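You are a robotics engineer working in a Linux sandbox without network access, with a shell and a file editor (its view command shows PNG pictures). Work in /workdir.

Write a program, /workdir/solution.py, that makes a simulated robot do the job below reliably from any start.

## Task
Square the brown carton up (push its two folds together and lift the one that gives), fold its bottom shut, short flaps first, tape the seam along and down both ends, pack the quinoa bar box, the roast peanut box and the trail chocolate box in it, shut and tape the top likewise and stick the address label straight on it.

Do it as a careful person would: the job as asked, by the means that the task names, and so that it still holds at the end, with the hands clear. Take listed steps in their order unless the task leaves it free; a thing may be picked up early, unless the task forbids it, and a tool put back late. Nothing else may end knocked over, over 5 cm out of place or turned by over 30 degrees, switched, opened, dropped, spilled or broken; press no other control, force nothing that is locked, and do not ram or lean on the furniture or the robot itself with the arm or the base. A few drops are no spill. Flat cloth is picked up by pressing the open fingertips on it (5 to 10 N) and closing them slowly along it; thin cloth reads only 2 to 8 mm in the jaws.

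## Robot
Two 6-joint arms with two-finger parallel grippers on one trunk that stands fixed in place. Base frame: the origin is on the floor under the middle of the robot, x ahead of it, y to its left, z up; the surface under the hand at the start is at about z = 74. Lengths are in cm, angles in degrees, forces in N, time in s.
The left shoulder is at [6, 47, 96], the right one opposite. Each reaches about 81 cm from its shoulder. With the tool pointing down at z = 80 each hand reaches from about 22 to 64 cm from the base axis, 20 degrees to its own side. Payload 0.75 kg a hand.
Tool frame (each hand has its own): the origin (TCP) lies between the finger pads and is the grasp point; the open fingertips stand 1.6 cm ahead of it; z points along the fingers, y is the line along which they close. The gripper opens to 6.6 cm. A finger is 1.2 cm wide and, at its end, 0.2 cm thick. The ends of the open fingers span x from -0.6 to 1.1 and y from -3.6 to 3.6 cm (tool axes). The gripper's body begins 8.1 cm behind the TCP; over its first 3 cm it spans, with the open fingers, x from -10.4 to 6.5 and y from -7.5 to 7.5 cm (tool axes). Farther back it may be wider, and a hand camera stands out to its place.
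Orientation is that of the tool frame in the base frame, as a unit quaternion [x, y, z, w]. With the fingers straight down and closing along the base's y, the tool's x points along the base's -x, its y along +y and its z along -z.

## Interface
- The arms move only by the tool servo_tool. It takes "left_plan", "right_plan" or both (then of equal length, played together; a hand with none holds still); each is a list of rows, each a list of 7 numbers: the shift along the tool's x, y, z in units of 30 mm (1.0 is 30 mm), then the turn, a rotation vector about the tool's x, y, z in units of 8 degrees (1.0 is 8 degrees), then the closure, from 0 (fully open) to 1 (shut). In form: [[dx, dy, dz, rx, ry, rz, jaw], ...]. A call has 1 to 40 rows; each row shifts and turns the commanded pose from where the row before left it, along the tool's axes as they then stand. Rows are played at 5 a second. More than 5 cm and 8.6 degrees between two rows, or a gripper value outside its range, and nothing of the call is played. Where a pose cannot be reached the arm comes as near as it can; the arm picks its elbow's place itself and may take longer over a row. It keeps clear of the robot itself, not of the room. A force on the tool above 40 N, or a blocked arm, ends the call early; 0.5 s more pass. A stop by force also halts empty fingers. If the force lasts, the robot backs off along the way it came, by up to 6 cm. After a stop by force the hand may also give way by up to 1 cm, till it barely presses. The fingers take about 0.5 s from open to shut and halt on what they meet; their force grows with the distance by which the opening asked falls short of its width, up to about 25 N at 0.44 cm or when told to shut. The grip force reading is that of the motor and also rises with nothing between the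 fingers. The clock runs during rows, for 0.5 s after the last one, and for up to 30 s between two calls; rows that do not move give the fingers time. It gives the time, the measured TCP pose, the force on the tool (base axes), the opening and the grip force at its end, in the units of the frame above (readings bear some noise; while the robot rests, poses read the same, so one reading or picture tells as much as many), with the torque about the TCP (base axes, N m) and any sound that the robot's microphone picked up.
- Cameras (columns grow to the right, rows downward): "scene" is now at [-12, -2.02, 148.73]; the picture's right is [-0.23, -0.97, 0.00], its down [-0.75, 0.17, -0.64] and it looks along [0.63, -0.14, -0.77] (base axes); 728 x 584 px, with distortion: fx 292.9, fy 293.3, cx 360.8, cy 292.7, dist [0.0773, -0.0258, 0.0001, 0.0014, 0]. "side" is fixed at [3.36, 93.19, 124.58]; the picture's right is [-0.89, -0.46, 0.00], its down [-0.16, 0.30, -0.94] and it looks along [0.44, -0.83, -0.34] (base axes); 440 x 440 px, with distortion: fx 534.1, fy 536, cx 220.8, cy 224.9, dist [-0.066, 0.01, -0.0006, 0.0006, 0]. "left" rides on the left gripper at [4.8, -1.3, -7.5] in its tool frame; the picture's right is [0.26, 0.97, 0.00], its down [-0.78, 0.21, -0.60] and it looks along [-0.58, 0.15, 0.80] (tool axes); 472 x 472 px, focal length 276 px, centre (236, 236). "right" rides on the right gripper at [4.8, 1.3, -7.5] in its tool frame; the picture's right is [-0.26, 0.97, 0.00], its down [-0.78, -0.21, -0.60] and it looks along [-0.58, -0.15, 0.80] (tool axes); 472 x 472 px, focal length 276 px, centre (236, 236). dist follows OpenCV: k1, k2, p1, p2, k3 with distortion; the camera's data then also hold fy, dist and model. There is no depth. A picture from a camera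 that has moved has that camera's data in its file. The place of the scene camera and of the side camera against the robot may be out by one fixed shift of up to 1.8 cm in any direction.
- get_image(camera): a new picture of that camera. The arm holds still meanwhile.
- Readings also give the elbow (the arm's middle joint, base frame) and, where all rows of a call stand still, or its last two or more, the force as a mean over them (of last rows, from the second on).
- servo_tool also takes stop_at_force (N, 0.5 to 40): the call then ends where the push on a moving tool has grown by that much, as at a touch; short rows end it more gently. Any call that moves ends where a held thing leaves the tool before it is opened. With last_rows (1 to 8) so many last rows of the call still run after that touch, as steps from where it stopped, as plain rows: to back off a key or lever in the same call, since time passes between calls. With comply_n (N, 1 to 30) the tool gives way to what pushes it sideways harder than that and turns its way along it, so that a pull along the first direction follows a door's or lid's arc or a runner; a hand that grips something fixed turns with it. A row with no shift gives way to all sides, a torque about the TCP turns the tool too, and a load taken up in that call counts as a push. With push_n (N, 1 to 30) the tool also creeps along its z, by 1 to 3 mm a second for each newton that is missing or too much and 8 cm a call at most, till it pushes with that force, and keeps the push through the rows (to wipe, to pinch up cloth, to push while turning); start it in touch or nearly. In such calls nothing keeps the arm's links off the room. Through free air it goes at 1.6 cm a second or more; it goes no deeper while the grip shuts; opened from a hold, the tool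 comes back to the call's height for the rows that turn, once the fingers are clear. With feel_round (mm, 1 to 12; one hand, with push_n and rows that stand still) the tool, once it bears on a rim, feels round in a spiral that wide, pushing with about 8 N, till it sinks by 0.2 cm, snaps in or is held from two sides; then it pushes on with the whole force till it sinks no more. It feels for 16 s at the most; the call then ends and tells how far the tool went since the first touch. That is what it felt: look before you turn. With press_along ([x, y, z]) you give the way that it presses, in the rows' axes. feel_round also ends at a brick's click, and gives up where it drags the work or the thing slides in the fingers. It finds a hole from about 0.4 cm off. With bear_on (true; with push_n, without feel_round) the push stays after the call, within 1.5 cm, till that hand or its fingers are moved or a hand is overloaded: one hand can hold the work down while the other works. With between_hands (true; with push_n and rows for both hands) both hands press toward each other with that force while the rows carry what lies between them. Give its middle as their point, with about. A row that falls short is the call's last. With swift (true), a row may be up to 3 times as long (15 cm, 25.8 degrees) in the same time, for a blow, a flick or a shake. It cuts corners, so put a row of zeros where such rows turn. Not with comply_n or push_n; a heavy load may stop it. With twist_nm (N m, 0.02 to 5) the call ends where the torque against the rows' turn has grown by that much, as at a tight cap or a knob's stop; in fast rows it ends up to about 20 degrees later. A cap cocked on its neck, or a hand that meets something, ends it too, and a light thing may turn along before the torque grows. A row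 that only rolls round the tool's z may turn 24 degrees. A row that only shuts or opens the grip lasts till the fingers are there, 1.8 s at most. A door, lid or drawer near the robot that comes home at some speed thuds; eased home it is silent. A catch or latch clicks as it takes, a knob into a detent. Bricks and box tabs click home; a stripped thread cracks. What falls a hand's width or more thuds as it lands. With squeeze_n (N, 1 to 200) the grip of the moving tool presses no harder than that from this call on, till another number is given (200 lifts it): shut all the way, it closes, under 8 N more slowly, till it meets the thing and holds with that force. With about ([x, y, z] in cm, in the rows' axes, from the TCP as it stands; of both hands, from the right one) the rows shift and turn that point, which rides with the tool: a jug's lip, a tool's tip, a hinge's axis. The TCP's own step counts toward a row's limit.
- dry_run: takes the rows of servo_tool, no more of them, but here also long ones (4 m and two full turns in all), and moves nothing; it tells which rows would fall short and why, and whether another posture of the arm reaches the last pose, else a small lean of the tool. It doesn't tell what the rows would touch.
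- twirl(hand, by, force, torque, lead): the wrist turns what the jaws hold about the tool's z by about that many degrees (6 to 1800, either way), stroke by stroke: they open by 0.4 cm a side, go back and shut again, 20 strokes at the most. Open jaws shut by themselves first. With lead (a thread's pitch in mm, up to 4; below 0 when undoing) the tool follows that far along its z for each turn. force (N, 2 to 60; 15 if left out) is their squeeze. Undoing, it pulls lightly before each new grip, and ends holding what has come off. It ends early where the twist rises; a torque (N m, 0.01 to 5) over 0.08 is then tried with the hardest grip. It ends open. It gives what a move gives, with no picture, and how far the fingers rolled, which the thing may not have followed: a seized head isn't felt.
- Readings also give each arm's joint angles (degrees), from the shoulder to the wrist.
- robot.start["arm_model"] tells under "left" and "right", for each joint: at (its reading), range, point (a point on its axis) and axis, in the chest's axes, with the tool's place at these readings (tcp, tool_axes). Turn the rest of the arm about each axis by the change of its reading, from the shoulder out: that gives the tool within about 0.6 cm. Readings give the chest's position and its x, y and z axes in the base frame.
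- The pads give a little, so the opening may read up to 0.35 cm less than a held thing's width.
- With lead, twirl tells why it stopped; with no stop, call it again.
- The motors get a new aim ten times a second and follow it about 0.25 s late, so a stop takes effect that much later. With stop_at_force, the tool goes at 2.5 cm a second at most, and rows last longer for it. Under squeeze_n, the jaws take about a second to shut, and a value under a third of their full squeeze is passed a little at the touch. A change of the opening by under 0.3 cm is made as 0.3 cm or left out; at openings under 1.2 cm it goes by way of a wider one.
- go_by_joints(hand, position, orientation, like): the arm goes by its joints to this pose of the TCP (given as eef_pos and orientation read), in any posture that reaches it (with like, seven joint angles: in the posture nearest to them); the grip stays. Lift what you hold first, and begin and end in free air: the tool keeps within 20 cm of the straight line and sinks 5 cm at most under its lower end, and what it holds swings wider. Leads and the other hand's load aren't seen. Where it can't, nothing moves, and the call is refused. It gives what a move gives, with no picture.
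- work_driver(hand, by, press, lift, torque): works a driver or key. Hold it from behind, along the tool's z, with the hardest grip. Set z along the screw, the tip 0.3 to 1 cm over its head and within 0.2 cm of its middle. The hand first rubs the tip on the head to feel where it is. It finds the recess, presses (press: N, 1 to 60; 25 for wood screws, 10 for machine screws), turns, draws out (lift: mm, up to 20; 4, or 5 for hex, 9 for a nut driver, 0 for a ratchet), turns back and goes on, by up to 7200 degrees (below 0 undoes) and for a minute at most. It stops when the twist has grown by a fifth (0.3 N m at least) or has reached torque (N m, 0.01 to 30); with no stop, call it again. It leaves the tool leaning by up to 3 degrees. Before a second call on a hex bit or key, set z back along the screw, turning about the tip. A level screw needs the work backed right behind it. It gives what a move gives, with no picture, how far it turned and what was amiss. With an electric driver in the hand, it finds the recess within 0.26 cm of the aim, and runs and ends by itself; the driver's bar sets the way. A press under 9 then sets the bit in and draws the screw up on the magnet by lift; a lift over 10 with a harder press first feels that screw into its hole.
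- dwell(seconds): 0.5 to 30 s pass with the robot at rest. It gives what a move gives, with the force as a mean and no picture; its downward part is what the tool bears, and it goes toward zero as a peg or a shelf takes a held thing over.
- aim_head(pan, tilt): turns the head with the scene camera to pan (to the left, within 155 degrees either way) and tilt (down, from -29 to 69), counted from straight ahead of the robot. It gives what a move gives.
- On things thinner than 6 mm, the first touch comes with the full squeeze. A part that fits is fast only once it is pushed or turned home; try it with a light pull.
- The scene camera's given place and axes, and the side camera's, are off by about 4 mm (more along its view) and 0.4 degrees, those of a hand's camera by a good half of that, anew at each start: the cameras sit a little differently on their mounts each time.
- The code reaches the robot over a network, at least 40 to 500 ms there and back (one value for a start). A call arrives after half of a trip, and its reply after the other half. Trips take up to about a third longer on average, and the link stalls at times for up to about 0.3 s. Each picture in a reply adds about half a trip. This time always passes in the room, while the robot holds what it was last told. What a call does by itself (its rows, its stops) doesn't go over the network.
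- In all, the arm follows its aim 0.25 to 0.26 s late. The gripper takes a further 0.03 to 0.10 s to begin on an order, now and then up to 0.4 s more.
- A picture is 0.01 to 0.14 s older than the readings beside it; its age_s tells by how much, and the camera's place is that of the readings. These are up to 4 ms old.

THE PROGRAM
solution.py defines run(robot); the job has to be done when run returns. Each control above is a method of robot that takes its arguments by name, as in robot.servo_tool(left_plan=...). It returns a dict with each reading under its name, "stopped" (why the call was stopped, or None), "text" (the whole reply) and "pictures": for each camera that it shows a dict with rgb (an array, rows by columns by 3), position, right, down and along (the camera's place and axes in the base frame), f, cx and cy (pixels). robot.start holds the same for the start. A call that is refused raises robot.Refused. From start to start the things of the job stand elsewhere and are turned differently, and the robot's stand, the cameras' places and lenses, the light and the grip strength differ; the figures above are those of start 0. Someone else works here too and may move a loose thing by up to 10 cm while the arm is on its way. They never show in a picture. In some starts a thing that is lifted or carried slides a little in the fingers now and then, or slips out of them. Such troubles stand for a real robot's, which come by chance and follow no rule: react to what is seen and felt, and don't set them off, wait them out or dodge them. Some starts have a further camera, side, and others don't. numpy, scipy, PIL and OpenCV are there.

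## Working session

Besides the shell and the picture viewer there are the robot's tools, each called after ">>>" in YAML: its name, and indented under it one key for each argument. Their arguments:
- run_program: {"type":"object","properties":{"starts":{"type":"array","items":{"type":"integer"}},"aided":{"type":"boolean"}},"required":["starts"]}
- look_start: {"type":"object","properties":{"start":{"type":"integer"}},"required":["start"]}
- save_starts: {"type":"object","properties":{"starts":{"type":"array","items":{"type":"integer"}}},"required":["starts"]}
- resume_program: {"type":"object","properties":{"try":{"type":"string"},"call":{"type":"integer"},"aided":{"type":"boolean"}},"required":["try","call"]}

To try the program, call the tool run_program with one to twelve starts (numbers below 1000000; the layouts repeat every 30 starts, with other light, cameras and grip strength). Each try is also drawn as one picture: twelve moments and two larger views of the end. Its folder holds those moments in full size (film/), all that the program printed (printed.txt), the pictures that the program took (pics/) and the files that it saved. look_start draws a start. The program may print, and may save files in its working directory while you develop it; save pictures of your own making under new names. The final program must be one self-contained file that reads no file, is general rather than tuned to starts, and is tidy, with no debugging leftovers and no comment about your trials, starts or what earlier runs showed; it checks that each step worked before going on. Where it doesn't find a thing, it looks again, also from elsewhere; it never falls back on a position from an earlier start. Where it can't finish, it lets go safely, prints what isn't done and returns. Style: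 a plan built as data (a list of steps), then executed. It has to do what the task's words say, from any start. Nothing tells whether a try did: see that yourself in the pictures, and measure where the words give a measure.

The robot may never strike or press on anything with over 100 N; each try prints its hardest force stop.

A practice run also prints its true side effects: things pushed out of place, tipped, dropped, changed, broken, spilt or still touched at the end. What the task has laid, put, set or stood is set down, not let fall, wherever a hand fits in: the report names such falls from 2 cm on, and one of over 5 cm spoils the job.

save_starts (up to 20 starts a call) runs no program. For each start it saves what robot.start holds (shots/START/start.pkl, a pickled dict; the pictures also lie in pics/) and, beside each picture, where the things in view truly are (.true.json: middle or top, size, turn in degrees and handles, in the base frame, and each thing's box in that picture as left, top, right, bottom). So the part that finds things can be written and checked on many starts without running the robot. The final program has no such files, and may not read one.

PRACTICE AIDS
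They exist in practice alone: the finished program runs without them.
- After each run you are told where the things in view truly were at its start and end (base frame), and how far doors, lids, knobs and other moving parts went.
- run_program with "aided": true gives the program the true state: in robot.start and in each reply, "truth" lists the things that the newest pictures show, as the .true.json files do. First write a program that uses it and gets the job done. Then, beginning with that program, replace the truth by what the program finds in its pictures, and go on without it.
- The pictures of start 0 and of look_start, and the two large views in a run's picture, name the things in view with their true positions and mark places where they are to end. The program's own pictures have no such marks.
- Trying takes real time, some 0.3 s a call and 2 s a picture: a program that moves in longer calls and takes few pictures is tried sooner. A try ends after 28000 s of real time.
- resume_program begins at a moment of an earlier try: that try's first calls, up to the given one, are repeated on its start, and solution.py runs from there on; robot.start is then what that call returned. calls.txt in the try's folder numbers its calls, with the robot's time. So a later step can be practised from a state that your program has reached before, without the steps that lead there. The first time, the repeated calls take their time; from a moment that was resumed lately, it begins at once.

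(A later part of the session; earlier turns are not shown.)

View /workdir/tmp/a.png

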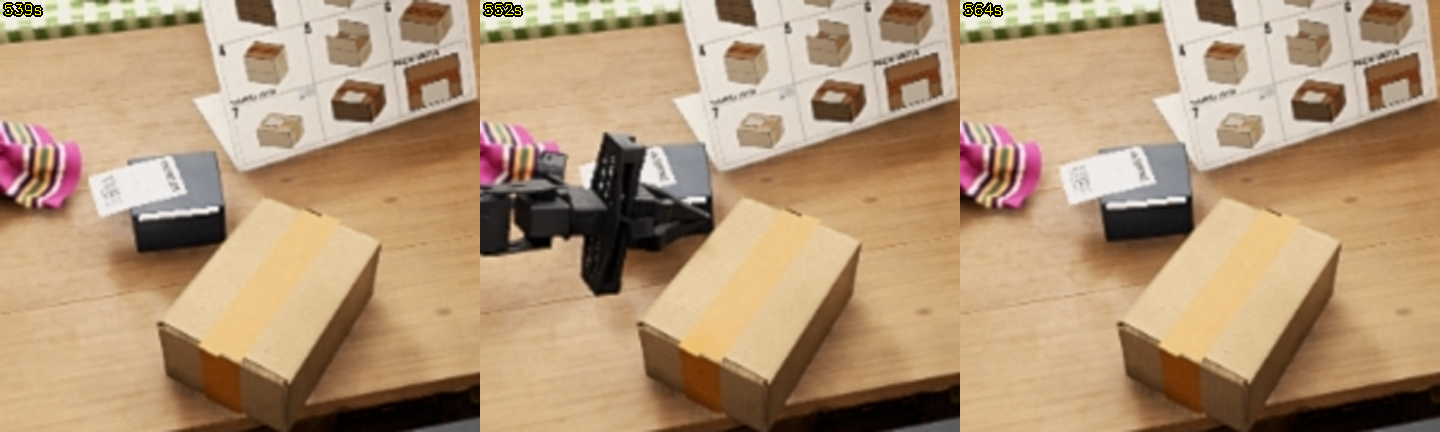

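```bash
cd /workdir && ls && ls runs/116_start407 | head -80 && sed -n 1,60p runs/116_start407/notes.txt | cut -c1-220
```

```text
exp
pics
runs
shots
solution.py
src
src_058
src_067
src_068
src_069
src_073
src_078
src_082
src_083
src_088
src_089
src_097
src_101
src_106
src_114
src_116
start0
tmp
003s.png
005l.png
006r.png
008l.png
009r.png
011l.png
012r.png
014l.png
015r.png
017l.png
018r.png
020l.png
021r.png
023l.png
024r.png
026l.png
027r.png
029s.png
030s.png
031s.png
032s.png
033s.png
034s.png
035s.png
036s.png
038l.png
047s.png
048s.png
050l.png
059s.png
060s.png
066s.png
068l.png
077s.png
078s.png
088s.png
098s.png
099s.png
104shold.png
109s.png
113shold.png
117shold.png
121s.png
122s.png
131s.png
136shold.png
142s.png
150s.png
162shold.png
166s.png
178shold.png
182s.png
194shold.png
198s.png
206s.png
234shold.png
238s.png
239s.png
242s.png
243s.png
245r.png
253s.png
261s.png
270s.png
295s.png
296s.png
298r.png
300s.png
310s.png
321s.png
326shold.png
332s.png
333s.png
335l.png
344l.png
346s.png
347s.png
349l.png
358l.png
360s.png
#0 -- 0 line up the cameras with the arms
#27 cal (3157, 3724)
#28 -- 1 find the things
#31 carton [ 48.4 -33.4  74.6] yaw -105 wall 2 q 0.42 [] T [50.5, -26.1, 74.2] -105.0 0
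#31 carton [ 48.4 -33.4  74.6] yaw -105 wall 2 q 0.42 [] T [50.5, -26.1, 74.2] -105.0 0
#35 -- 2 move the roast peanut box out of the way
#47 -- 3 move the quinoa bar box out of the way
#59 -- 4 move the trail chocolate box out of the way
#77 -- 5 square the carton up
#78 carton [ 48.4 -33.4  74.6] yaw -105 wall 2 q 0.42 [] T [50.5, -26.1, 74.2] -105.0 0
#78 carton [ 48.4 -33.4  74.6] yaw -105 wall 2 q 0.42 [] T [50.5, -26.1, 74.2] -105.0 0
#88 carton [ 41.6 -27.   74.5] yaw -108 wall 1 q 0.48 [] T [43.7, -19.6, 74.2] -107.0 0
#98 carton [ 35.8 -26.2  74.6] yaw -96 wall 2 q 0.49 [] T [36.6, -18.5, 74.2] -95.0 0
#99 carton [ 35.8 -26.   74.6] yaw -96 wall 2 q 0.49 [] T [36.6, -18.5, 74.2] -95.0 0
#104   hold L lag[-0.1  0.2  0.2] F[2. 3. 9.] R lag[-0.4 -0.2 -0.5] F[-1. -4.  1.] T [37.0, -16.5, 74.2] -96.0 0 lw=59
#109 carton [ 36.1 -23.   77.5] yaw -96 wall 24 q 0.49 [] T [37.0, -16.3, 74.2] -96.0 0
#113   hold L lag[-0.1  0.1 -0.1] F[-0.  7.  3.] R lag[-0.1  0.4 -0.1] F[ -5. -10.  18.] T [37.4, -14.3, 74.2] -96.0 0 lw=85 rw=85 lt=12
#117   hold L lag[ 0.2 -0.6  0.5] F[ 3. -2. -2.] R lag[-0.1  0.3 -0.6] F[-6. -8. 17.] T [37.7, -14.3, 74.2] -97.0 0 rw=135 bt=-3 lw=135
#121 carton [ 37.  -14.5  81.8] yaw -96 wall 92 q 0.55 [] T [37.3, -14.7, 74.2] -96.0 0 rw=92
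#121 -- 6 stand it bottom up
#122 carton [ 37.  -14.5  81.8] yaw -96 wall 92 q 0.56 [] T [37.3, -14.7, 74.2] -96.0 0 rw=92
#131 carton [35.3 -1.1 86.5] yaw 174 wall 89 q 0.48 [ 0.  2. -4.  4.] T [36.2, 6.7, 86.6] 173.0 90
#131 -- 7 splay the bottom's long flaps
#136   hold L lag[ 0.4  0.4 -0.1] F[ 2. -7. -1.] R lag[ 0.5 -0.4  0.1] F[4. 7. 0.] T [35.7, 6.4, 86.7] 173.0 89 bb=-21 fb=-21 rw=90 lw=90
#142 carton [35.2 -1.5 86.5] yaw 173 wall 88 q 0.46 [ -8. -10.  -4.   3.] T [36.3, 6.3, 86.6] 172.0 90 fb=-9
#142 -- 8 fold the bottom's right short flap
#150 carton [ 39.4 -12.5  86.5] yaw 91 wall 90 q 0.54 [ -8. -11.   9.  -4.] T [47.1, -12.7, 86.6] 91.0 90 lw=89
#162   hold L lag[-0.1 -0.1  0.2] F[0. 2. 1.] R lag[0.1 0.1 0.1] F[1. 1. 5.] T [47.1, -11.9, 86.6] 90.0 90 rb=5 lb=89 fb=-9 bb=-10 lw=89 rw=89 lt=6
#166 carton [ 39.5 -12.   86.5] yaw 90 wall 88 q 0.66 [ -8. -10.   7.  55.] T [47.2, -12.0, 86.6] 90.0 90 lw=89 lb=53
#166 -- 9 fold the bottom's left short flap
#178   hold L lag[ 0.1 -0.1  0.1] F[ 1. -1.  4.] R lag[0.1 0.1 0.4] F[ 1. -0. -0.] T [47.1, -12.1, 86.6] 90.0 90 lb=65 rb=89 lw=89 fb=-9 bb=-10 rw=89 lt=6
#182 carton [ 39.5 -12.1  86.5] yaw 90 wall 88 q 0.67 [ -8. -10.  58.  56.] T [47.2, -12.1, 86.6] 90.0 90 lw=89 lb=53
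#182 -- 10 press the bottom's short flaps down
#194   hold L lag[ 0.3  0.4 -0.5] F[  6. -16.   4.] R lag[-0.1 -0.7 -0.4] F[ 5. 11.  8.] T [47.0, -11.8, 86.6] 91.0 90 lb=152 rb=151 lw=90 rw=90 lt=6 fb=-9 bb=-10
#198 carton [ 39.4 -11.9  86.5] yaw 90 wall 89 q 0.65 [ -8. -12.  86.  90.] T [46.9, -11.8, 86.6] 91.0 90 lw=90
#198 -- 11 turn the carton for taping the bottom
#206 carton [ 36.8 -14.2  86.5] yaw 137 wall 87 q 0.56 [ -8. -11.  95.  95.] T [42.1, -8.6, 86.6] 137.0 90 bb=-9
#206 -- 12 fold the bottom's long flaps
#234   hold L lag[ 0.2  0.1 -0.1] F[-0.  1. 13.] R lag[ 0.1  0.1 -0. ] F[1. 2. 2.] T [42.9, -8.1, 86.6] 136.0 90 fb=90 bb=90 rb=92 lb=92 rw=88 bt=3 lw=88 lt=6
#238 carton [ 37.8 -13.4  86.5] yaw 136 wall 86 q 0.58 [ 56.  50. -30.  94.] T [43.1, -7.9, 86.6] 136.0 90
#238 -- 13 tape the bottom
#242 carton [ 37.6 -13.5  86.5] yaw 136 wall 86 q 0.47 [90. 90. 90. 90.] T [43.1, -8.0, 86.6] 136.0 90 rb=92 fb=90 bb=90 rw=87 lb=92 lw=87
#252    (-13.8, 3.0, -15.0, -90.0)  roller [-15.1   0.1   3. ] true [-15.1   0.5   3.3] [-4. -0. -7.] 2.18 
#253    gauge [-0.   0.3  0.6] q 13
#253 carton [ 37.6 -13.5  86.5] yaw 137 wall 86 q 0.47 [90. 90. 90. 90.] T [43.1, -8.0, 86.6] 136.0 90 rb=92 fb=90 bb=90 rw=87 lb=92 lw=87
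#254    (-13.3, -4.2, -25.0, -90.0)  roller [-14.9   0.2  -4.3] true [-14.6  -0.1  -3.9] [ 0.  0. -2.] 2.18 
#255    (-11.3, -4.2, -25.0, -90.0, 0.0)  roller [-12.8   0.1  -4.6] true [-12.5   0.   -4.1] [ 7.  1. -4.] 2.18 
#256    (-11.3, -4.2, -25.0, -90.0, 9.0)  roller [-11.9   0.2  -4.8] true [-12.5  -0.1  -5.2] [ 9. -3. -3.] 2.26 rip
#257    (-11.3, -0.5, -25.0, -90.0, 0.0)  roller [-12.7   0.   -0.6] true [-12.6  -0.9  -0.7] [ 3. -0. -5.] 2.21 rip, rip
#258    (-11.8, 1.8, -12.5, -90.0)  roller [-13.1   0.1   1.5] true [-12.7  -1.1   1.6] [ 6.  0. -2.] 2.18 
#260    (-10.2, 0.8, 0.0, 0.0, 0.0)  roller [-10.3   0.    1.8] true [-10.   -1.1   1.6] [ 5.  2. -3.] 2.18 
#261    gauge [ 0.3 -0.4 -1. ] q 11
#261 carton [ 37.6 -13.6  86.5] yaw 136 wall 86 q 0.42 [90. 90. 90. 90.] T [43.1, -8.0, 86.6] 136.0 90 rb=92 fb=90 bb=90 rw=87 lb=92 lw=87
#263    (-10.2, 0.8, 0.0, 0.0, 0.0)  roller [-10.3  -0.1   1.8] true [-10.   -0.3   1.7] [-2. -0. -5.] 2.18 
#264    (-10.2, 0.0, 0.0, 0.0, 12.0)  roller [-10.1  -0.3   1.3] true [-9.6 -0.3  1.2] [ 1. -1. 13.] 2.18 rip
#265    (-10.2, 0.0, 0.0, 0.0, 12.0)  roller [-10.1  -0.3   1.3] true [-9.6 -0.3  1.2] [ 2. -0. 14.] 2.18 
#266    (-7.6, 0.0, 2.7, 0.0, 12.0)  roller [-8.   0.5  1. ] true [-7.3  0.2  1.2] [3. 0. 7.] 2.18 rip, rip
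#267    (-5.2, 0.0, 5.5, 0.0, 12.0)  roller [-5.2  0.3  0.7] true [-4.5  0.2  1.2] [3. 1. 6.] 2.18 rip
#268    (-2.8, 0.0, 8.3, 0.0, 12.0)  roller [-3.1 -0.   0.9] true [-2.3 -0.3  1.2] [4. 1. 5.] 2.18 rip
#270    gauge [ 0.1 -0.3 -0.3] q 11
```

```bash
cd /workdir && wc -l src/*.py && cat src/50_job.py
```

```text
   132 src/10_geo.py
   160 src/20_arm.py
   100 src/30_cal.py
   137 src/35_room.py
    65 src/37_poses.py
   272 src/40_see.py
   892 src/50_job.py
   126 src/60_tape.py
    65 src/80_plan.py
    70 src/dev_post.py
    21 src/dev_pre.py
  2040 total

# ---------------------------------------------------------------- the job

SURVEY = np.array([[0, -20, 152, 80, 38, -42], [18, -42, 152, -4, 26, 60], [58, -36, 162, -90, 30, 38],
                   [78, -4, 134, -62, 64, 96], [64, 0, 98, -20, 72, 70], [54, -16, 104, 4, 60, 72],
                   [50, -2, 106, 12, 56, 34], [50, 22, 60, -40, 74, -18]], float)
DOWN = frame(-Z, y=Y)
LYING = np.column_stack([-Y, Z, -X])
AJAR = 12       # least angle of the carton's walls at which a fingertip gets under the fold
SQUARED = 72    # least angle of its walls once it has been squared up
PITCH = 21      # by how much the hand leans back as it packs
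LEEWAY = 2.0    # how far beside the lying carton the fingertips come down
END = LONG / 2 + CARD
TAPE_SPOTS = np.array([(-END, -2.9), (-END, -2), *[(along, 0.4) for along in range(-10, 11, 2)], (END, -1.8), (END, -2.8)])

# Where the carton stands for each kind of work: how far in from the table's edge, and its y, for a near and for a far table.
SPOTS = {"folding": ((12, 12), (-13, -8.5)), "taping": ((9.5, 9.5), (-14.5, -12)),
         "rolling": ((11, 11), (-9, -8)), "packing": ((7.5, 6.5), (-1.5, 2.5))}

# A way to bear on the carton: its merit, the pose in the carton's axes and how far the fingers point down at each station.
Bearing = namedtuple("Bearing", "merit grip dips")


class Job:
    def __init__(self, robot):
        self.robot, self.body = robot, Body(robot)
        self.left, self.right = self.body.arms
        self.head = np.zeros(6)     # error of the scene camera
        self.corner = None          # near left corner of the table
        self.things = {}            # Blocks of what stands on the table, by name
        self.carton = None          # the carton as last seen
        self.hoped = []             # where it may have been taken since
        self.flaps = np.zeros(8)    # the angles at which its flaps should rest
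        self.home = None            # where the tape gun belongs
        self.gun_hold = None        # the gun's axes in the hand
        self.fresh_tape = False     # whether tape has been laid and not yet checked
        self.put_back = {}          # for each hand that carries something, how to set it down again
        self.attempt = 0

    # ------------------------------------------------------------ looking

    def look(self, arm=None):
        name = "scene" if arm is None else arm.side
        view = View(self.robot.get_image(camera=name)["pictures"][name], arm)
        return view.correct(self.head) if arm is None else view.correct(arm.mount, arm.zero)

    def seek(self, name, fit, near):
        """Find a thing with the scene camera; failing that, look again, and then with each hand toward where it may be."""
        found = fit(self.look()) or fit(self.look())
        for arm in self.body.arms:
            post, outward = MIRROR[arm.side] @ vec(24, -28, 112), 14 if arm is self.left else -14
            for aside in (0, 25, -25):
                if found is None:
                    self.body.go(arm, *self.route(arm, Pose(post, turn(Z, yaw_of(near - post) - outward + aside) @ DOWN, OPEN)))
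                    found = fit(self.look(arm))
                    if found or aside < 0:
                        self.withdraw(arm)
        if found is None:
            raise Trouble(f"the {name} was not found")
        return found

    def on_table(self, view):
        return within(view, Block(self.corner + vec(21, -55, 2), 0, vec(42, 110, 4)))

    def find_box(self, name):
        """Look for one box; the others are noted where they show."""
        def fit(view):
            region = self.on_table(view) & ~within(view, self.things["gun"])
            boxes = {other: fit_box(view, other, region) for other in BOXES if other == name or other in self.things}
            self.things.update({other: box for other, box in boxes.items() if box is not None})
            return boxes[name]

        return self.seek(name, fit, self.corner + vec(20, -22, 0))

    def find_gun(self):
        """Find the tape gun; also tells which side it has up."""
        def fit(view):
            region = within(view, Block(self.corner + vec(32, -70, 2), 0, vec(64, 96, 4)))
            fits = ((fit_gun(view, region, side), side) for side in (1, -1))
            return next((found for found in fits if found[0]), None)

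        self.things["gun"], side = self.seek("tape gun", fit, self.corner + vec(30, -84, 0))
        return self.things["gun"], side

    def label_in(self, view):
        return fit_label(view, self.corner + vec(26, -30, FEEDER[2]))

    def find_label(self):
        label = self.seek("address label", self.label_in, self.corner + vec(26, -30, 0))
        self.things["label"], self.things["feeder"] = label, feeder_of(label)
        return label

    def find_carton(self):
        guesses = [guess._replace(wall=wall, flaps=self.flaps) for guess in [self.carton] + self.hoped
                   for wall in ((2, 14, 24, 40, 60, 78, 90) if guess.lying and guess.wall < SQUARED else (guess.wall,))]

        def fit(view):
            fits = []
            for radius, spin, enough in ((12, 24, 0.42), (24, 72, 0.34)):
                fits.append(fit_carton(view, guesses, radius, range(-spin, spin + 1, 4), self.corner[0]))
                found, seen = max(fits, key=lambda fit: fit[1])
                if seen > (enough if view.arm is None else 0.48):
                    return found
            expected = min(np.linalg.norm(found.middle - guess.middle) for guess in guesses) < 3
            return found if expected and seen > 0.23 and view.arm is None else None

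        self.carton, self.hoped, self.body.stirred = self.seek("carton", fit, guesses[-1].middle), [], False
        self.things["carton"] = self.carton._replace(flaps=self.flaps).block()
        return self.carton

    def find_flat(self, beyond=0.0):
        """Find the lying carton; gives a spot at or beyond its left fold, the direction to the other fold and the angle of its walls."""
        carton = self.find_carton()
        along, half = carton.axes[:, 0], (LONG + WIDE * cos(carton.wall)) / 2
        return at_height(carton.middle - along * (half + beyond), TABLE), yaw_of(along), carton.wall

    def find_seam(self):
        """Find the upright carton, unless it has just been seen."""
        if not (self.find_carton() if self.body.stirred else self.carton).upper.any():
            raise Trouble("the carton is not upright")
        return self.carton.seam

    def glance(self, view, radius=2):
        """Follow a slight shift of the shut carton while the hands are over it; tells whether it is still there."""
        shut = self.carton._replace(flaps=np.where(self.carton.upper, 90, self.flaps))
        found, seen = fit_carton(view, [shut], radius, range(-2 * radius, 2 * radius + 1, 4), self.corner[0])
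        if seen > 0.3:
            self.carton = found
        return seen > 0.3

    def take_stock(self):
        self.corner = find_corner(self.look())
        gun, _ = self.find_gun()
        self.home = gun._replace(yaw=gun.yaw + np.clip(16 - self.gun_skew(gun), 0, 23))
        self.carton = Carton(self.corner + vec(17, -62, 0), LYING, 2)
        self.find_carton()
        self.find_label()
        for name in BOXES:
            self.find_box(name)

    # ------------------------------------------------------------ moving about

    def retreat(self):
        """After a trouble: ease off, come clear, set down what is still held and withdraw."""
        body = self.body
        body.relax()
        body.move({arm: [arm.pose] for arm in body.arms}, free=False)
        self.put_back = {arm: chore for arm, chore in self.put_back.items() if arm.opening > 1}
        for arm in body.arms:
            if arm not in self.put_back:
                arm.lever, gap = Z * TIP, max(arm.gap, 2.0)
                clear = [shifted(backed(arm.pose, back), Z * back / 6, gap) for back in (3, 6)]
                body.go(arm, Pose(gap=gap), Pose(), *[pose for pose in clear if reach(arm.side, [pose]) > 0], free=False)
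                self.withdraw(arm)
        for chore in list(self.put_back.values()):
            chore()

    def withdraw(self, *arms):
        """Lift the hands and take them out of the scene camera's way."""
        arms = arms or self.body.arms
        rests = {arm: Pose(MIRROR[arm.side] @ vec(30, -44 if arm is self.left else -62, 104), DOWN, OPEN) for arm in arms}
        arms = [arm for arm in arms if np.linalg.norm(arm.pose.p - rests[arm].p) > 3]
        if arms:
            self.body.move({arm: self.route(arm, rests[arm]) for arm in arms})

    def route(self, arm, pose, over=None):
        """Waypoints to a pose by way of a safe height."""
        over = self.ceiling() if over is None else over
        stops = [arm.pose, self.raised(arm, arm.pose, over), self.raised(arm, pose, over), pose]
        return [point for a, b in zip(stops, stops[1:]) for point in arm.leg(a, b)]

    def ceiling(self):
        return max([TABLE + 8] + [block.corners()[:, 2].max() for block in self.things.values()]) + 3

    @staticmethod
    def raised(arm, pose, over):
        """The pose lifted till the hand is above a height; drawn in or tipped down if that is out of reach."""
        inward = unit(at_height(MIRROR[arm.side] @ SHOULDER - pose.p, 0))
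        pivot = unit(np.cross(Z, pose.axes[:, 2]) + 1e-6)
        for tilt, pull in sorted(np.ndindex(5, 13), key=lambda change: 4 * change[0] + change[1]):
            high = Pose(pose.p + inward * pull, turn(pivot, 10 * tilt) @ pose.axes, pose.gap)
            high = shifted(high, Z * max(0.0, over - hand_points(high)[:, 2].min()))
            if reach(arm.side, [high]) > min(reach(arm.side, [pose]) - 1, 0):
                return high
        return pose

    def others(self, *names):
        return [block for name, block in self.things.items() if name not in names]

    def calibrate(self):
        self.robot.aim_head(pan=-12, tilt=47)
        self.withdraw()
        views = [self.look()]
        for k in range(len(SURVEY)):
            self.body.fly({arm: Pose(*forward(arm.side, SURVEY[(k + lead) % len(SURVEY)]), OPEN)
                           for arm, lead in ((self.left, 4), (self.right, 0))})
            views += [self.look(arm) for arm in self.body.arms]
        errors, agreeing, _ = solve_errors(views)
        if agreeing < 300:
            raise Trouble("the cameras do not agree")
        for arm, row in zip(self.body.arms, errors):
            arm.mount, arm.zero = row[:6], row[6:]
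        self.head = errors[2, :6]
        self.withdraw()

    # ------------------------------------------------------------ the small boxes

    def grip_for(self, name, pitches=(0, 12, -12, 24, -24)):
        """The most upright pose in which the left hand can take a box across its width, or None."""
        box = self.things[name]
        for pitch in pitches:
            for yaw in (wrap(box.yaw + 45, 180) - 45, wrap(box.yaw + 45, 180) + 135):
                grip = Pose(at_height(box.middle, box.middle[2] + box.size[2] / 2),
                            frame(heading(yaw, 90 - pitch), y=heading(yaw + 90)), OPEN)
                poses = [grip, backed(grip, 3), backed(grip, 6)]
                if reach("left", poses) > 3 and clearance(poses, self.others(name)) > 0.7:
                    return grip
        return None

    def slide_box(self, name, goal):
        """Draw a box over the table with two fingertips on its top."""
        box, options = self.things[name], []
        whole = at_height(goal - box.middle, 0)
        top = at_height(box.middle, TABLE + box.size[2]) - unit(whole) * 0.5
        ways, leans = np.outer((1, 0.6, 0.3), whole), (0, 15, -15, 30, -30, 42, -42)
        for arm, way, yaw, lean in product(self.body.arms, ways, (box.yaw + 90, box.yaw - 90), leans):
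            pose = tip_pose(top, frame(heading(yaw, 90 - lean), y=heading(yaw + 90)), 4.0)
            poses = [pose, backed(pose, 4), backed(pose, 8), shifted(pose, way), shifted(pose, way + 4 * Z)]
            room = min(clearance(poses, self.others(name) + [TABLETOP]), 2) * 8 + min(reach(arm.side, poses) - 3, 0) * 20
            options.append((room - abs(lean) / 10 - 2 * np.linalg.norm(whole - way), arm, way, pose))
        _, arm, way, pose = max(options, key=lambda option: option[0])
        self.body.go(arm, *self.route(arm, backed(pose, 8)), backed(pose, 2))
        self.body.go(arm, shifted(pose, -0.45 * Z), step=0.6)
        self.body.go(arm, shifted(pose, way * (1 + 0.6 / np.linalg.norm(way)) - 0.45 * Z), step=1.0, free=False)
        self.body.go(arm, shifted(arm.pose, Z), backed(arm.pose, 5), step=1.5, free=False)
        self.withdraw(arm)

    def take_box(self, name, *pitches):
        """Grip a box with the left hand and lift it a little."""
        arm = self.left
        for _ in range(6):
            self.find_box(name)
            grip = self.grip_for(name, *pitches)
            if grip is None:
                self.slide_box(name, self.open_spot(name, *pitches))
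                continue
            self.body.go(arm, *self.route(arm, backed(grip, 6)))
            view, box = self.look(arm), self.things[name]
            self.things[name] = box = fit_box(view, name, within(view, box._replace(size=box.size + vec(4, 4, 0)))) or box
            grip = self.grip_for(name, *pitches) or grip
            if np.linalg.norm((grip.p - box.middle)[:2]) < 1.5:
                self.body.go(arm, backed(grip, 6), backed(grip, 3.5), grip, step=1.0)
                self.body.go(arm, Pose(gap=0.0), squeeze_n=12)
                if abs(arm.opening - box.size[1]) < 0.6:
                    self.put_back[arm] = partial(self.set_down, grip)
                    self.body.go(arm, backed(grip, 4, 0.0), step=1.2, free=False)
                    return grip
                self.body.go(arm, Pose(gap=OPEN), Pose(), backed(grip, 6), free=False)
            self.withdraw(arm)
        raise Trouble(f"the {name} could not be picked up")

    def set_down(self, pose):
        """Stand the box in the left hand on the table."""
        arm = self.left
        self.body.go(arm, *self.route(arm, shifted(pose, 2 * Z, 0.0), self.ceiling() + 2))
        self.body.go(arm, pose._replace(gap=0.0), step=0.6)
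        self.put_back.pop(arm, None)
        self.body.go(arm, Pose(gap=OPEN), free=False)
        self.body.go(arm, backed(pose, 5, OPEN))
        self.withdraw(arm)

    def open_spot(self, name, *pitches):
        """The nearest free place to which a box can be slid so that the left hand can take it."""
        box = self.things[name]
        ways = [far * heading(135 + yaw) for far in (4, 6, 8, 11, 14, 18) for yaw in sorted(np.arange(-180, 180, 22.5), key=abs)]
        nearest, leftmost = min(self.corner[0] + 4, box.middle[0] - 0.1), max(self.corner[1] - 3.5, box.middle[1] + 0.1)
< truncated lines 289-638 >
...empt in (None, self.attempt):
            self.swing("packing", 174, 3.5)
            self.bend((-24, -10), (-24, -10))

    def fold_short(self, side, radius):
        """Break the crease of one short flap; the other hand backs the carton so far above its rim."""
        body = self.body
        folding, backing = body.arms if side == "left" else body.arms[::-1]
        paths = self.face_flaps({folding: HOOK, backing: PROP})
        self.fold_upright(paths, folding, backing, True, radius)
        body.wait(10)
        body.relax()
        body.move(paths({folding: [(80, 0.4), (50, 0), (50, 0, 2)],
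                         backing: [(0, 0.2, 0, radius), (0, 0, 0, radius), (0, 0, 2, radius)]}), step=0.8, free=False)
        self.withdraw()
        self.check_flaps(True, (54 * (side == "left"), 54), 22)

    def set_short(self):
        """Hold both short flaps down till the fingers lie on the rim, so that they spring back to level."""
        body, paths = self.body, self.face_flaps({self.left: TUCK, self.right: TUCK})
        body.move(paths({arm: [(30, 0, 2), (60, 0, 2), (60, 0)] for arm in body.arms}), step=1.0)
        body.insist(paths({arm: [(angle, min(1, (angle - 60) / 25)) for angle in np.linspace(60, 163 + 4 * self.attempt, 10)[1:]]
                           for arm in body.arms}), step=0.8)
        body.wait(12)
        body.relax()
        body.move(paths({arm: [(angle, 0) for angle in range(145, 94, -10)] + [(90, 0, 2)] for arm in body.arms}), step=0.8, free=False)
        self.withdraw()
        self.check_flaps(True, (88, 88), 14)

    def free_long(self):
        """If the long flaps have not given, a short one stands in their way: press those down again."""
        numbers = self.upper_flaps(False)
        if self.attempt and self.flaps[numbers].max() < 30:
            self.flaps[numbers] = 0
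            self.splay()
            self.swing("folding", 91, 2.5)
            self.set_short()

    def fold_long(self):
        """Fold one long flap, which presses the short ones level, then the other; hold both till they set."""
        body = self.body
        left, right = self.flaps[self.upper_flaps(False)]
        first, second = body.arms if right < 40 and (left > 40 or self.attempt == 2) else body.arms[::-1]
        paths = self.face_flaps({first: ASTRIDE, second: POKE})
        self.fold_upright(paths, first, second, False, 3.0)
        self.flaps[self.upper_flaps(False)[body.arms.index(first)]] = 53
        body.relax()
        body.move(paths({first: [(90, 1.8)], second: [(0, 0, 1.5, 3.0), (0, 0, 1.5), (0, 0)]}), step=0.8, free=False)
        self.break_crease(paths, second, first, False, lambda share: (90, 1.8, 0, None, share))
        body.relax()
        body.move(paths({arm: [(90, 1.4)] for arm in body.arms}), free=False)
        body.wait(12)
        body.move(paths({arm: [(90, 0), (75, 0), (60, 0), (50, 0, 0.5), (50, 0, 2.5)] for arm in body.arms}), step=0.8, free=False)
        self.withdraw()
        self.check_flaps(False, (53, 53), 17)

    # ------------------------------------------------------------ taping

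    @staticmethod
    def gun_grip(gun):
        return Pose(gun.middle + gun.axes @ GUN_GRIP, frame(heading(gun.yaw, 52), y=-gun.axes[:, 1]), OPEN)

    @staticmethod
    def gun_skew(gun):
        """By how much the gun points to the left of the right arm; the wrist needs some to take it from behind."""
        return wrap(gun.yaw - yaw_of(gun.middle - SHOULDER))

    def lay_gun_ready(self):
        """If the hand cannot take the gun as it lies, bring it round by its handle."""
        for _ in range(5):
            (gun, side), home = self.find_gun(), self.home
            if side < 0 or abs(wrap(gun.yaw - home.yaw)) > 45 or np.linalg.norm(gun.middle - home.middle) > 15:
                self.fetch_gun(gun, side)
            elif self.gun_skew(gun) < min(13, self.gun_skew(home) - 4) or reach("right", [self.gun_grip(gun)]) < 1:
                way = [Block(gun.middle + (home.middle - gun.middle) * t, gun.yaw + wrap(home.yaw - gun.yaw) * t, GUN) for t in np.linspace(0, 1.05, 4)]
                self.lead_gun([handle_grip(place.middle + place.axes @ vec(-6, -1.8, 0.3), place.yaw, 85) for place in way])
            else:
                return
        raise Trouble("the tape gun does not lie ready to hand")

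    def fetch_gun(self, gun, side):
        """Lift a fallen gun by the end of its handle till it hangs, stand it on its nose and lay it down at home, hub up."""
        home, handle = self.home, gun.middle + gun.axes @ vec(-8.5, -1.8 * side, 0)
        spot = vec(48, home.middle[1], TABLE)
        facing = home.yaw + wrap(gun.yaw + 90 * (1 - side) - home.yaw)
        laying = (0, 31, 40), (0, 24, 40), (-5, 21, 48), (-9, 17, 62), (-9, 11, 76), (-6, 3.5, 80)      # ahead, up, pitch

        def way(flip, pitch, laps):
            stations = [(handle, facing, pitch), (handle + 4 * Z, facing, pitch)]
            stations += [(spot + 31 * Z, yaw, 90) for yaw in np.linspace(facing + 360 * laps, home.yaw, 7)]
            stations += [(spot + home.axes @ vec(ahead, 0, up), home.yaw, slope) for ahead, up, slope in laying]
            return [handle_grip(*station, flip) for station in stations + [(home.middle + home.axes @ vec(-10, -1.8, 0.6), home.yaw, 80)]]

        def room(poses):
            joints = np.array([inverse("right", *pose[:2]) for pose in poses])
            return (min(reach("right", poses + [backed(poses[0], 6)]), 15) - abs(np.diff(joints, axis=0)).max() / 10
                    + 10 * min(clearance(poses[:2], self.others("gun") + [TABLETOP]), 1) - 20 * poses[0].axes[2, 2])

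        poses = max((way(*style) for style in product((1, -1), range(50, 131, 10), (0, 1, -1))), key=room)
        self.lead_gun(poses if reach("right", poses[:2]) > 3 else max(self.gun_pulls(gun, side), key=room))

    @staticmethod
    def gun_pulls(gun, side):
        """Ways to draw a far gun nearer: by its handle, or with the fingertips pressed on its roll."""
        out, roll = yaw_of(gun.middle - SHOULDER), gun.middle + gun.axes @ vec(4, 0, 1.2)
        for pitch in (40, 50, 65):
            grips = [Pose(gun.middle + gun.axes @ vec(along, -1.8 * side, 0.7), frame(heading(out, pitch), y=flip * gun.axes[:, 1]), 0.0)
                     for along, flip in product((-13.5, -6.5), (1, -1))]
            for grip in grips + [tip_pose(roll, frame(heading(out, pitch), x=-Z), 0.0)]:
                yield [grip, shifted(grip, -12 * heading(out))]

    def lead_gun(self, poses):
        """Grip the gun's handle at the first of some poses and let go at the last."""
        body, arm = self.body, self.right
        body.go(arm, *self.route(arm, backed(poses[0], 6, OPEN)))
        body.go(arm, poses[0]._replace(gap=OPEN), step=1.0)
        body.go(arm, Pose(gap=0.0), squeeze_n=200)
        body.go(arm, *poses, step=1.0, swing=3, free=False)
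        body.go(arm, Pose(gap=OPEN), Pose(), backed(poses[-1], 6, OPEN), free=False)
        self.withdraw(arm)

    def gun_lift(self, gun):
        """Joint angles with the gun just above a place, nose down low over the table, and raised to clear the carton."""
        nose_down = frame(heading(30, 48), x=-Z)
        return [inverse("right", *shifted(self.gun_grip(gun), 4.5 * Z)[:2]),
                *[inverse("right", vec(self.corner[0] + 21, y, z), nose_down) for y, z in ((-48, 99), (-40, 115))]]

    def gun_approach(self, gun):
        """Joint angles with the open hand high above the gun, and just behind its handle."""
        grip = self.gun_grip(gun)
        q = inverse("right", *backed(grip, 7)[:2])
        return np.r_[inverse("right", grip.p + vec(-5, 0, 22.5), grip.axes)[:3], q[3:]], q

    def take_gun(self):
        body, arm, (gun, _) = self.body, self.right, self.find_gun()
        body.go(arm, *arm.through(self.gun_approach(gun)[0]))
        view = self.look(arm)
        gun = fit_gun(view, within(view, gun._replace(size=gun.size + vec(20, 20, 0)))) or gun
        grip = self.gun_grip(gun)
        body.go(arm, *arm.through(self.gun_approach(gun)[1]))
        body.go(arm, grip, step=1.0)
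        body.go(arm, Pose(gap=0.0), squeeze_n=200)
        if abs(arm.opening - 2.2) > 0.5:
            raise Trouble("the tape gun is not in the hand")
        self.put_back[arm] = self.put_gun
        self.gun_hold = grip.axes.T @ gun.axes @ turn(Y, 10)        # it tips till its handle meets the palm
        arm.lever = self.gun_hold @ (ROLLER - GUN_GRIP)
        body.go(arm, *arm.through(*self.gun_lift(gun)), step=2, free=False)

    def put_gun(self):
        body, arm, grip = self.body, self.right, self.gun_grip(self.home)
        low = self.carton.seam[0][2] + 8 - (arm.pose.p + arm.pose.axes @ arm.lever)[2]
        if low > 1:
            body.go(arm, self.raised(arm, arm.pose, hand_points(arm.pose)[:, 2].min() + low), step=1.5)
        body.go(arm, *arm.through(*self.gun_lift(self.home)[::-1]), step=2)
        body.go(arm, grip._replace(gap=0.0), step=0.5, free=False)
        arm.lever = Z * TIP
        self.put_back.pop(arm, None)
        body.go(arm, grip._replace(gap=0.0), Pose(gap=OPEN), Pose(), backed(grip, 7), step=1.5, free=False)
        body.go(arm, *arm.through(self.gun_approach(self.home)[0]))
        self.things["gun"] = self.home
        self.withdraw(arm)

    def tape(self):
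        """Tape the seam and down both ends; the left hand holds the flaps and the carton down."""
        if self.fresh_tape:
            return
        body, left, (rim, yaw) = self.body, self.left, self.find_seam()
        body.go(left, *self.route(left, straddle(rim, yaw, 6), rim[2] + 7))
        body.go(left, straddle(rim, yaw, 3.5, 4), straddle(rim, yaw, 0, 10), straddle(rim, yaw, 0, 19), step=0.7)
        if not self.glance(self.look()) or left.lag[2] < -1.5:
            raise Trouble("the flaps are not held shut")
        self.take_gun()
        run = TapeRun(self)
        run.far_half()
        body.go(left, straddle(rim, yaw), straddle(rim, yaw, 3), steady(rim, yaw, 3), steady(rim, yaw), steady(rim, yaw, 0, 19), step=1.0, free=False)
        run.near_half()
        self.flaps[self.carton.upper], self.fresh_tape = 90, True
        body.go(left, steady(rim, yaw), steady(rim, yaw, 4), free=False)
        self.withdraw(left)
        self.put_gun()

    def check_tape(self):
        """Look at the seam and the near end, and with the right hand at the seam and the far end."""
        self.fresh_tape = False
        arm, (rim, yaw) = self.right, self.find_seam()
        way, across = heading(yaw), heading(yaw + 90)
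        spots = rim + TAPE_SPOTS @ [way, Z]
        near = taped(self.look(), spots[2:], across)
        self.body.go(arm, *self.route(arm, Pose(rim - 18 * way + 3 * Z, frame(-Z + 0.25 * X + 0.13 * way, x=-way), OPEN)))
        far = taped(self.look(arm), spots[:-2], across)
        self.withdraw(arm)
        if not np.r_[far[:2], far[2:] | near[:-2], near[-2:]].all():
            raise Trouble("the tape has gaps")

    # ------------------------------------------------------------ the label

    def patch(self, across=3.1):
        """A place of the label's size on the carton's top, so far left of the seam."""
        rim, yaw = self.carton.seam
        return Block(rim + heading(yaw - 90) * across + 0.45 * Z, yaw - 180, LABEL)

    def label_skew(self):
        """The room that the left hand has to peel and lay the label, and the turn of the hand that gives the most."""
        def room(skew):
            grips = [label_grip(where, skew, up, 3.0) for where in (self.things["label"], self.patch()) for up in (0, 4, 11)]
            poses = grips + [backed(grip, 4) for grip in grips[::3]]
            return min(reach("left", poses) / 3, clearance(poses[:3] + poses[6:7], self.others("label", "feeder")), 1.8) - abs(skew) / 100

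        return max((room(skew), skew) for skew in range(-20, 75, 3))

    def nudge(self):
        """Push the shut carton a little away from the label's feeder."""
        arm, (rim, yaw) = self.left, self.carton.seam
        beside = steady(rim + 4.5 * heading(yaw - 90), yaw, -2.8)
        self.body.go(arm, *self.route(arm, beside))
        self.body.go(arm, shifted(beside, 5.3 * heading(yaw + 90)), beside, step=0.8)
        self.withdraw(arm)
        self.find_seam()

    def stick_label(self):
        """Peel the label off its feeder and lay it along the seam; the right hand holds it while the left lets go, then smooths it."""
        body, left, right = self.body, self.left, self.right
        self.find_seam()
        if self.attempt and self.is_labelled():
            return
        label = self.find_label()
        if self.label_skew()[0] < 0.6 and self.carton.middle[0] > self.corner[0] + 8:
            self.nudge()
        _, skew = self.label_skew()
        body.go(left, *self.route(left, backed(label_grip(label, skew, 0, 3.0), 4)))
        body.go(left, label_grip(label, skew, 0, 3.0), step=0.8)
        body.go(left, Pose(gap=0.0), squeeze_n=200)
        body.go(left, *[label_grip(label, skew, up) for up in (1, 2, 3, 4, 5, 6.5, 11)], step=0.6, swing=3, free=False)
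        body.go(left, *left.leg(left.pose, label_grip(self.patch(), skew, 10)), step=2)
        view = self.look()
        if self.label_stays(view):
            raise Trouble("the label has stayed on its feeder")
        self.glance(view, 8)
        patch, seam = self.patch(), self.carton.seam[1]

        def press(along, force=0.0, up=0.0):
            return tip_pose(patch.middle + patch.axes[:, 0] * along + Z * (0.2 + up), frame(heading(seam, 70), x=-Z), 4.0, -Z * force)

        def dabs(*places):
            return [press(along, force, up) for along in places for force, up in ((0, 0.7), (0, 0), (8, 0), (8, 0), (0, 0))]

        body.go(left, *[label_grip(patch, skew, up) for up in (6.5, 5, 4)], step=0.6, swing=3)
        body.go(left, *[label_grip(patch, skew, up) for up in (3, 2, 1, 0.2)], step=0.4, swing=3, free=False)
        body.go(right, *self.route(right, press(4.9, 0, 3)))
        body.go(right, *dabs(4.9, 3.5, 2.1, 0.7)[:-1], step=0.6)
        loose, out = label_grip(patch, skew, 0.5, 1.2), 3 * heading(seam)
        body.go(left, loose, Pose(), free=False)
        body.go(left, shifted(loose, out), step=0.4, free=False)
        body.go(left, shifted(backed(loose, 5), 2 * Z + out), free=False)
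        body.go(right, press(0.7), press(0.7, 0, 0.7), *dabs(-0.7, -2.1, -3.5, -4.9), press(-4.9, 0, 3), step=0.6, free=False)
        self.withdraw()
        if not self.is_labelled():
            raise Trouble("the label is not on the carton")

    def label_stays(self, view):
        label = self.label_in(view)
        return label is not None and np.linalg.norm(label.middle - self.things["label"].middle) < 1.5

    def is_labelled(self):
        view = self.look()
        return paler(view, self.patch(), self.patch(-4.5)) and not self.label_stays(view)
```

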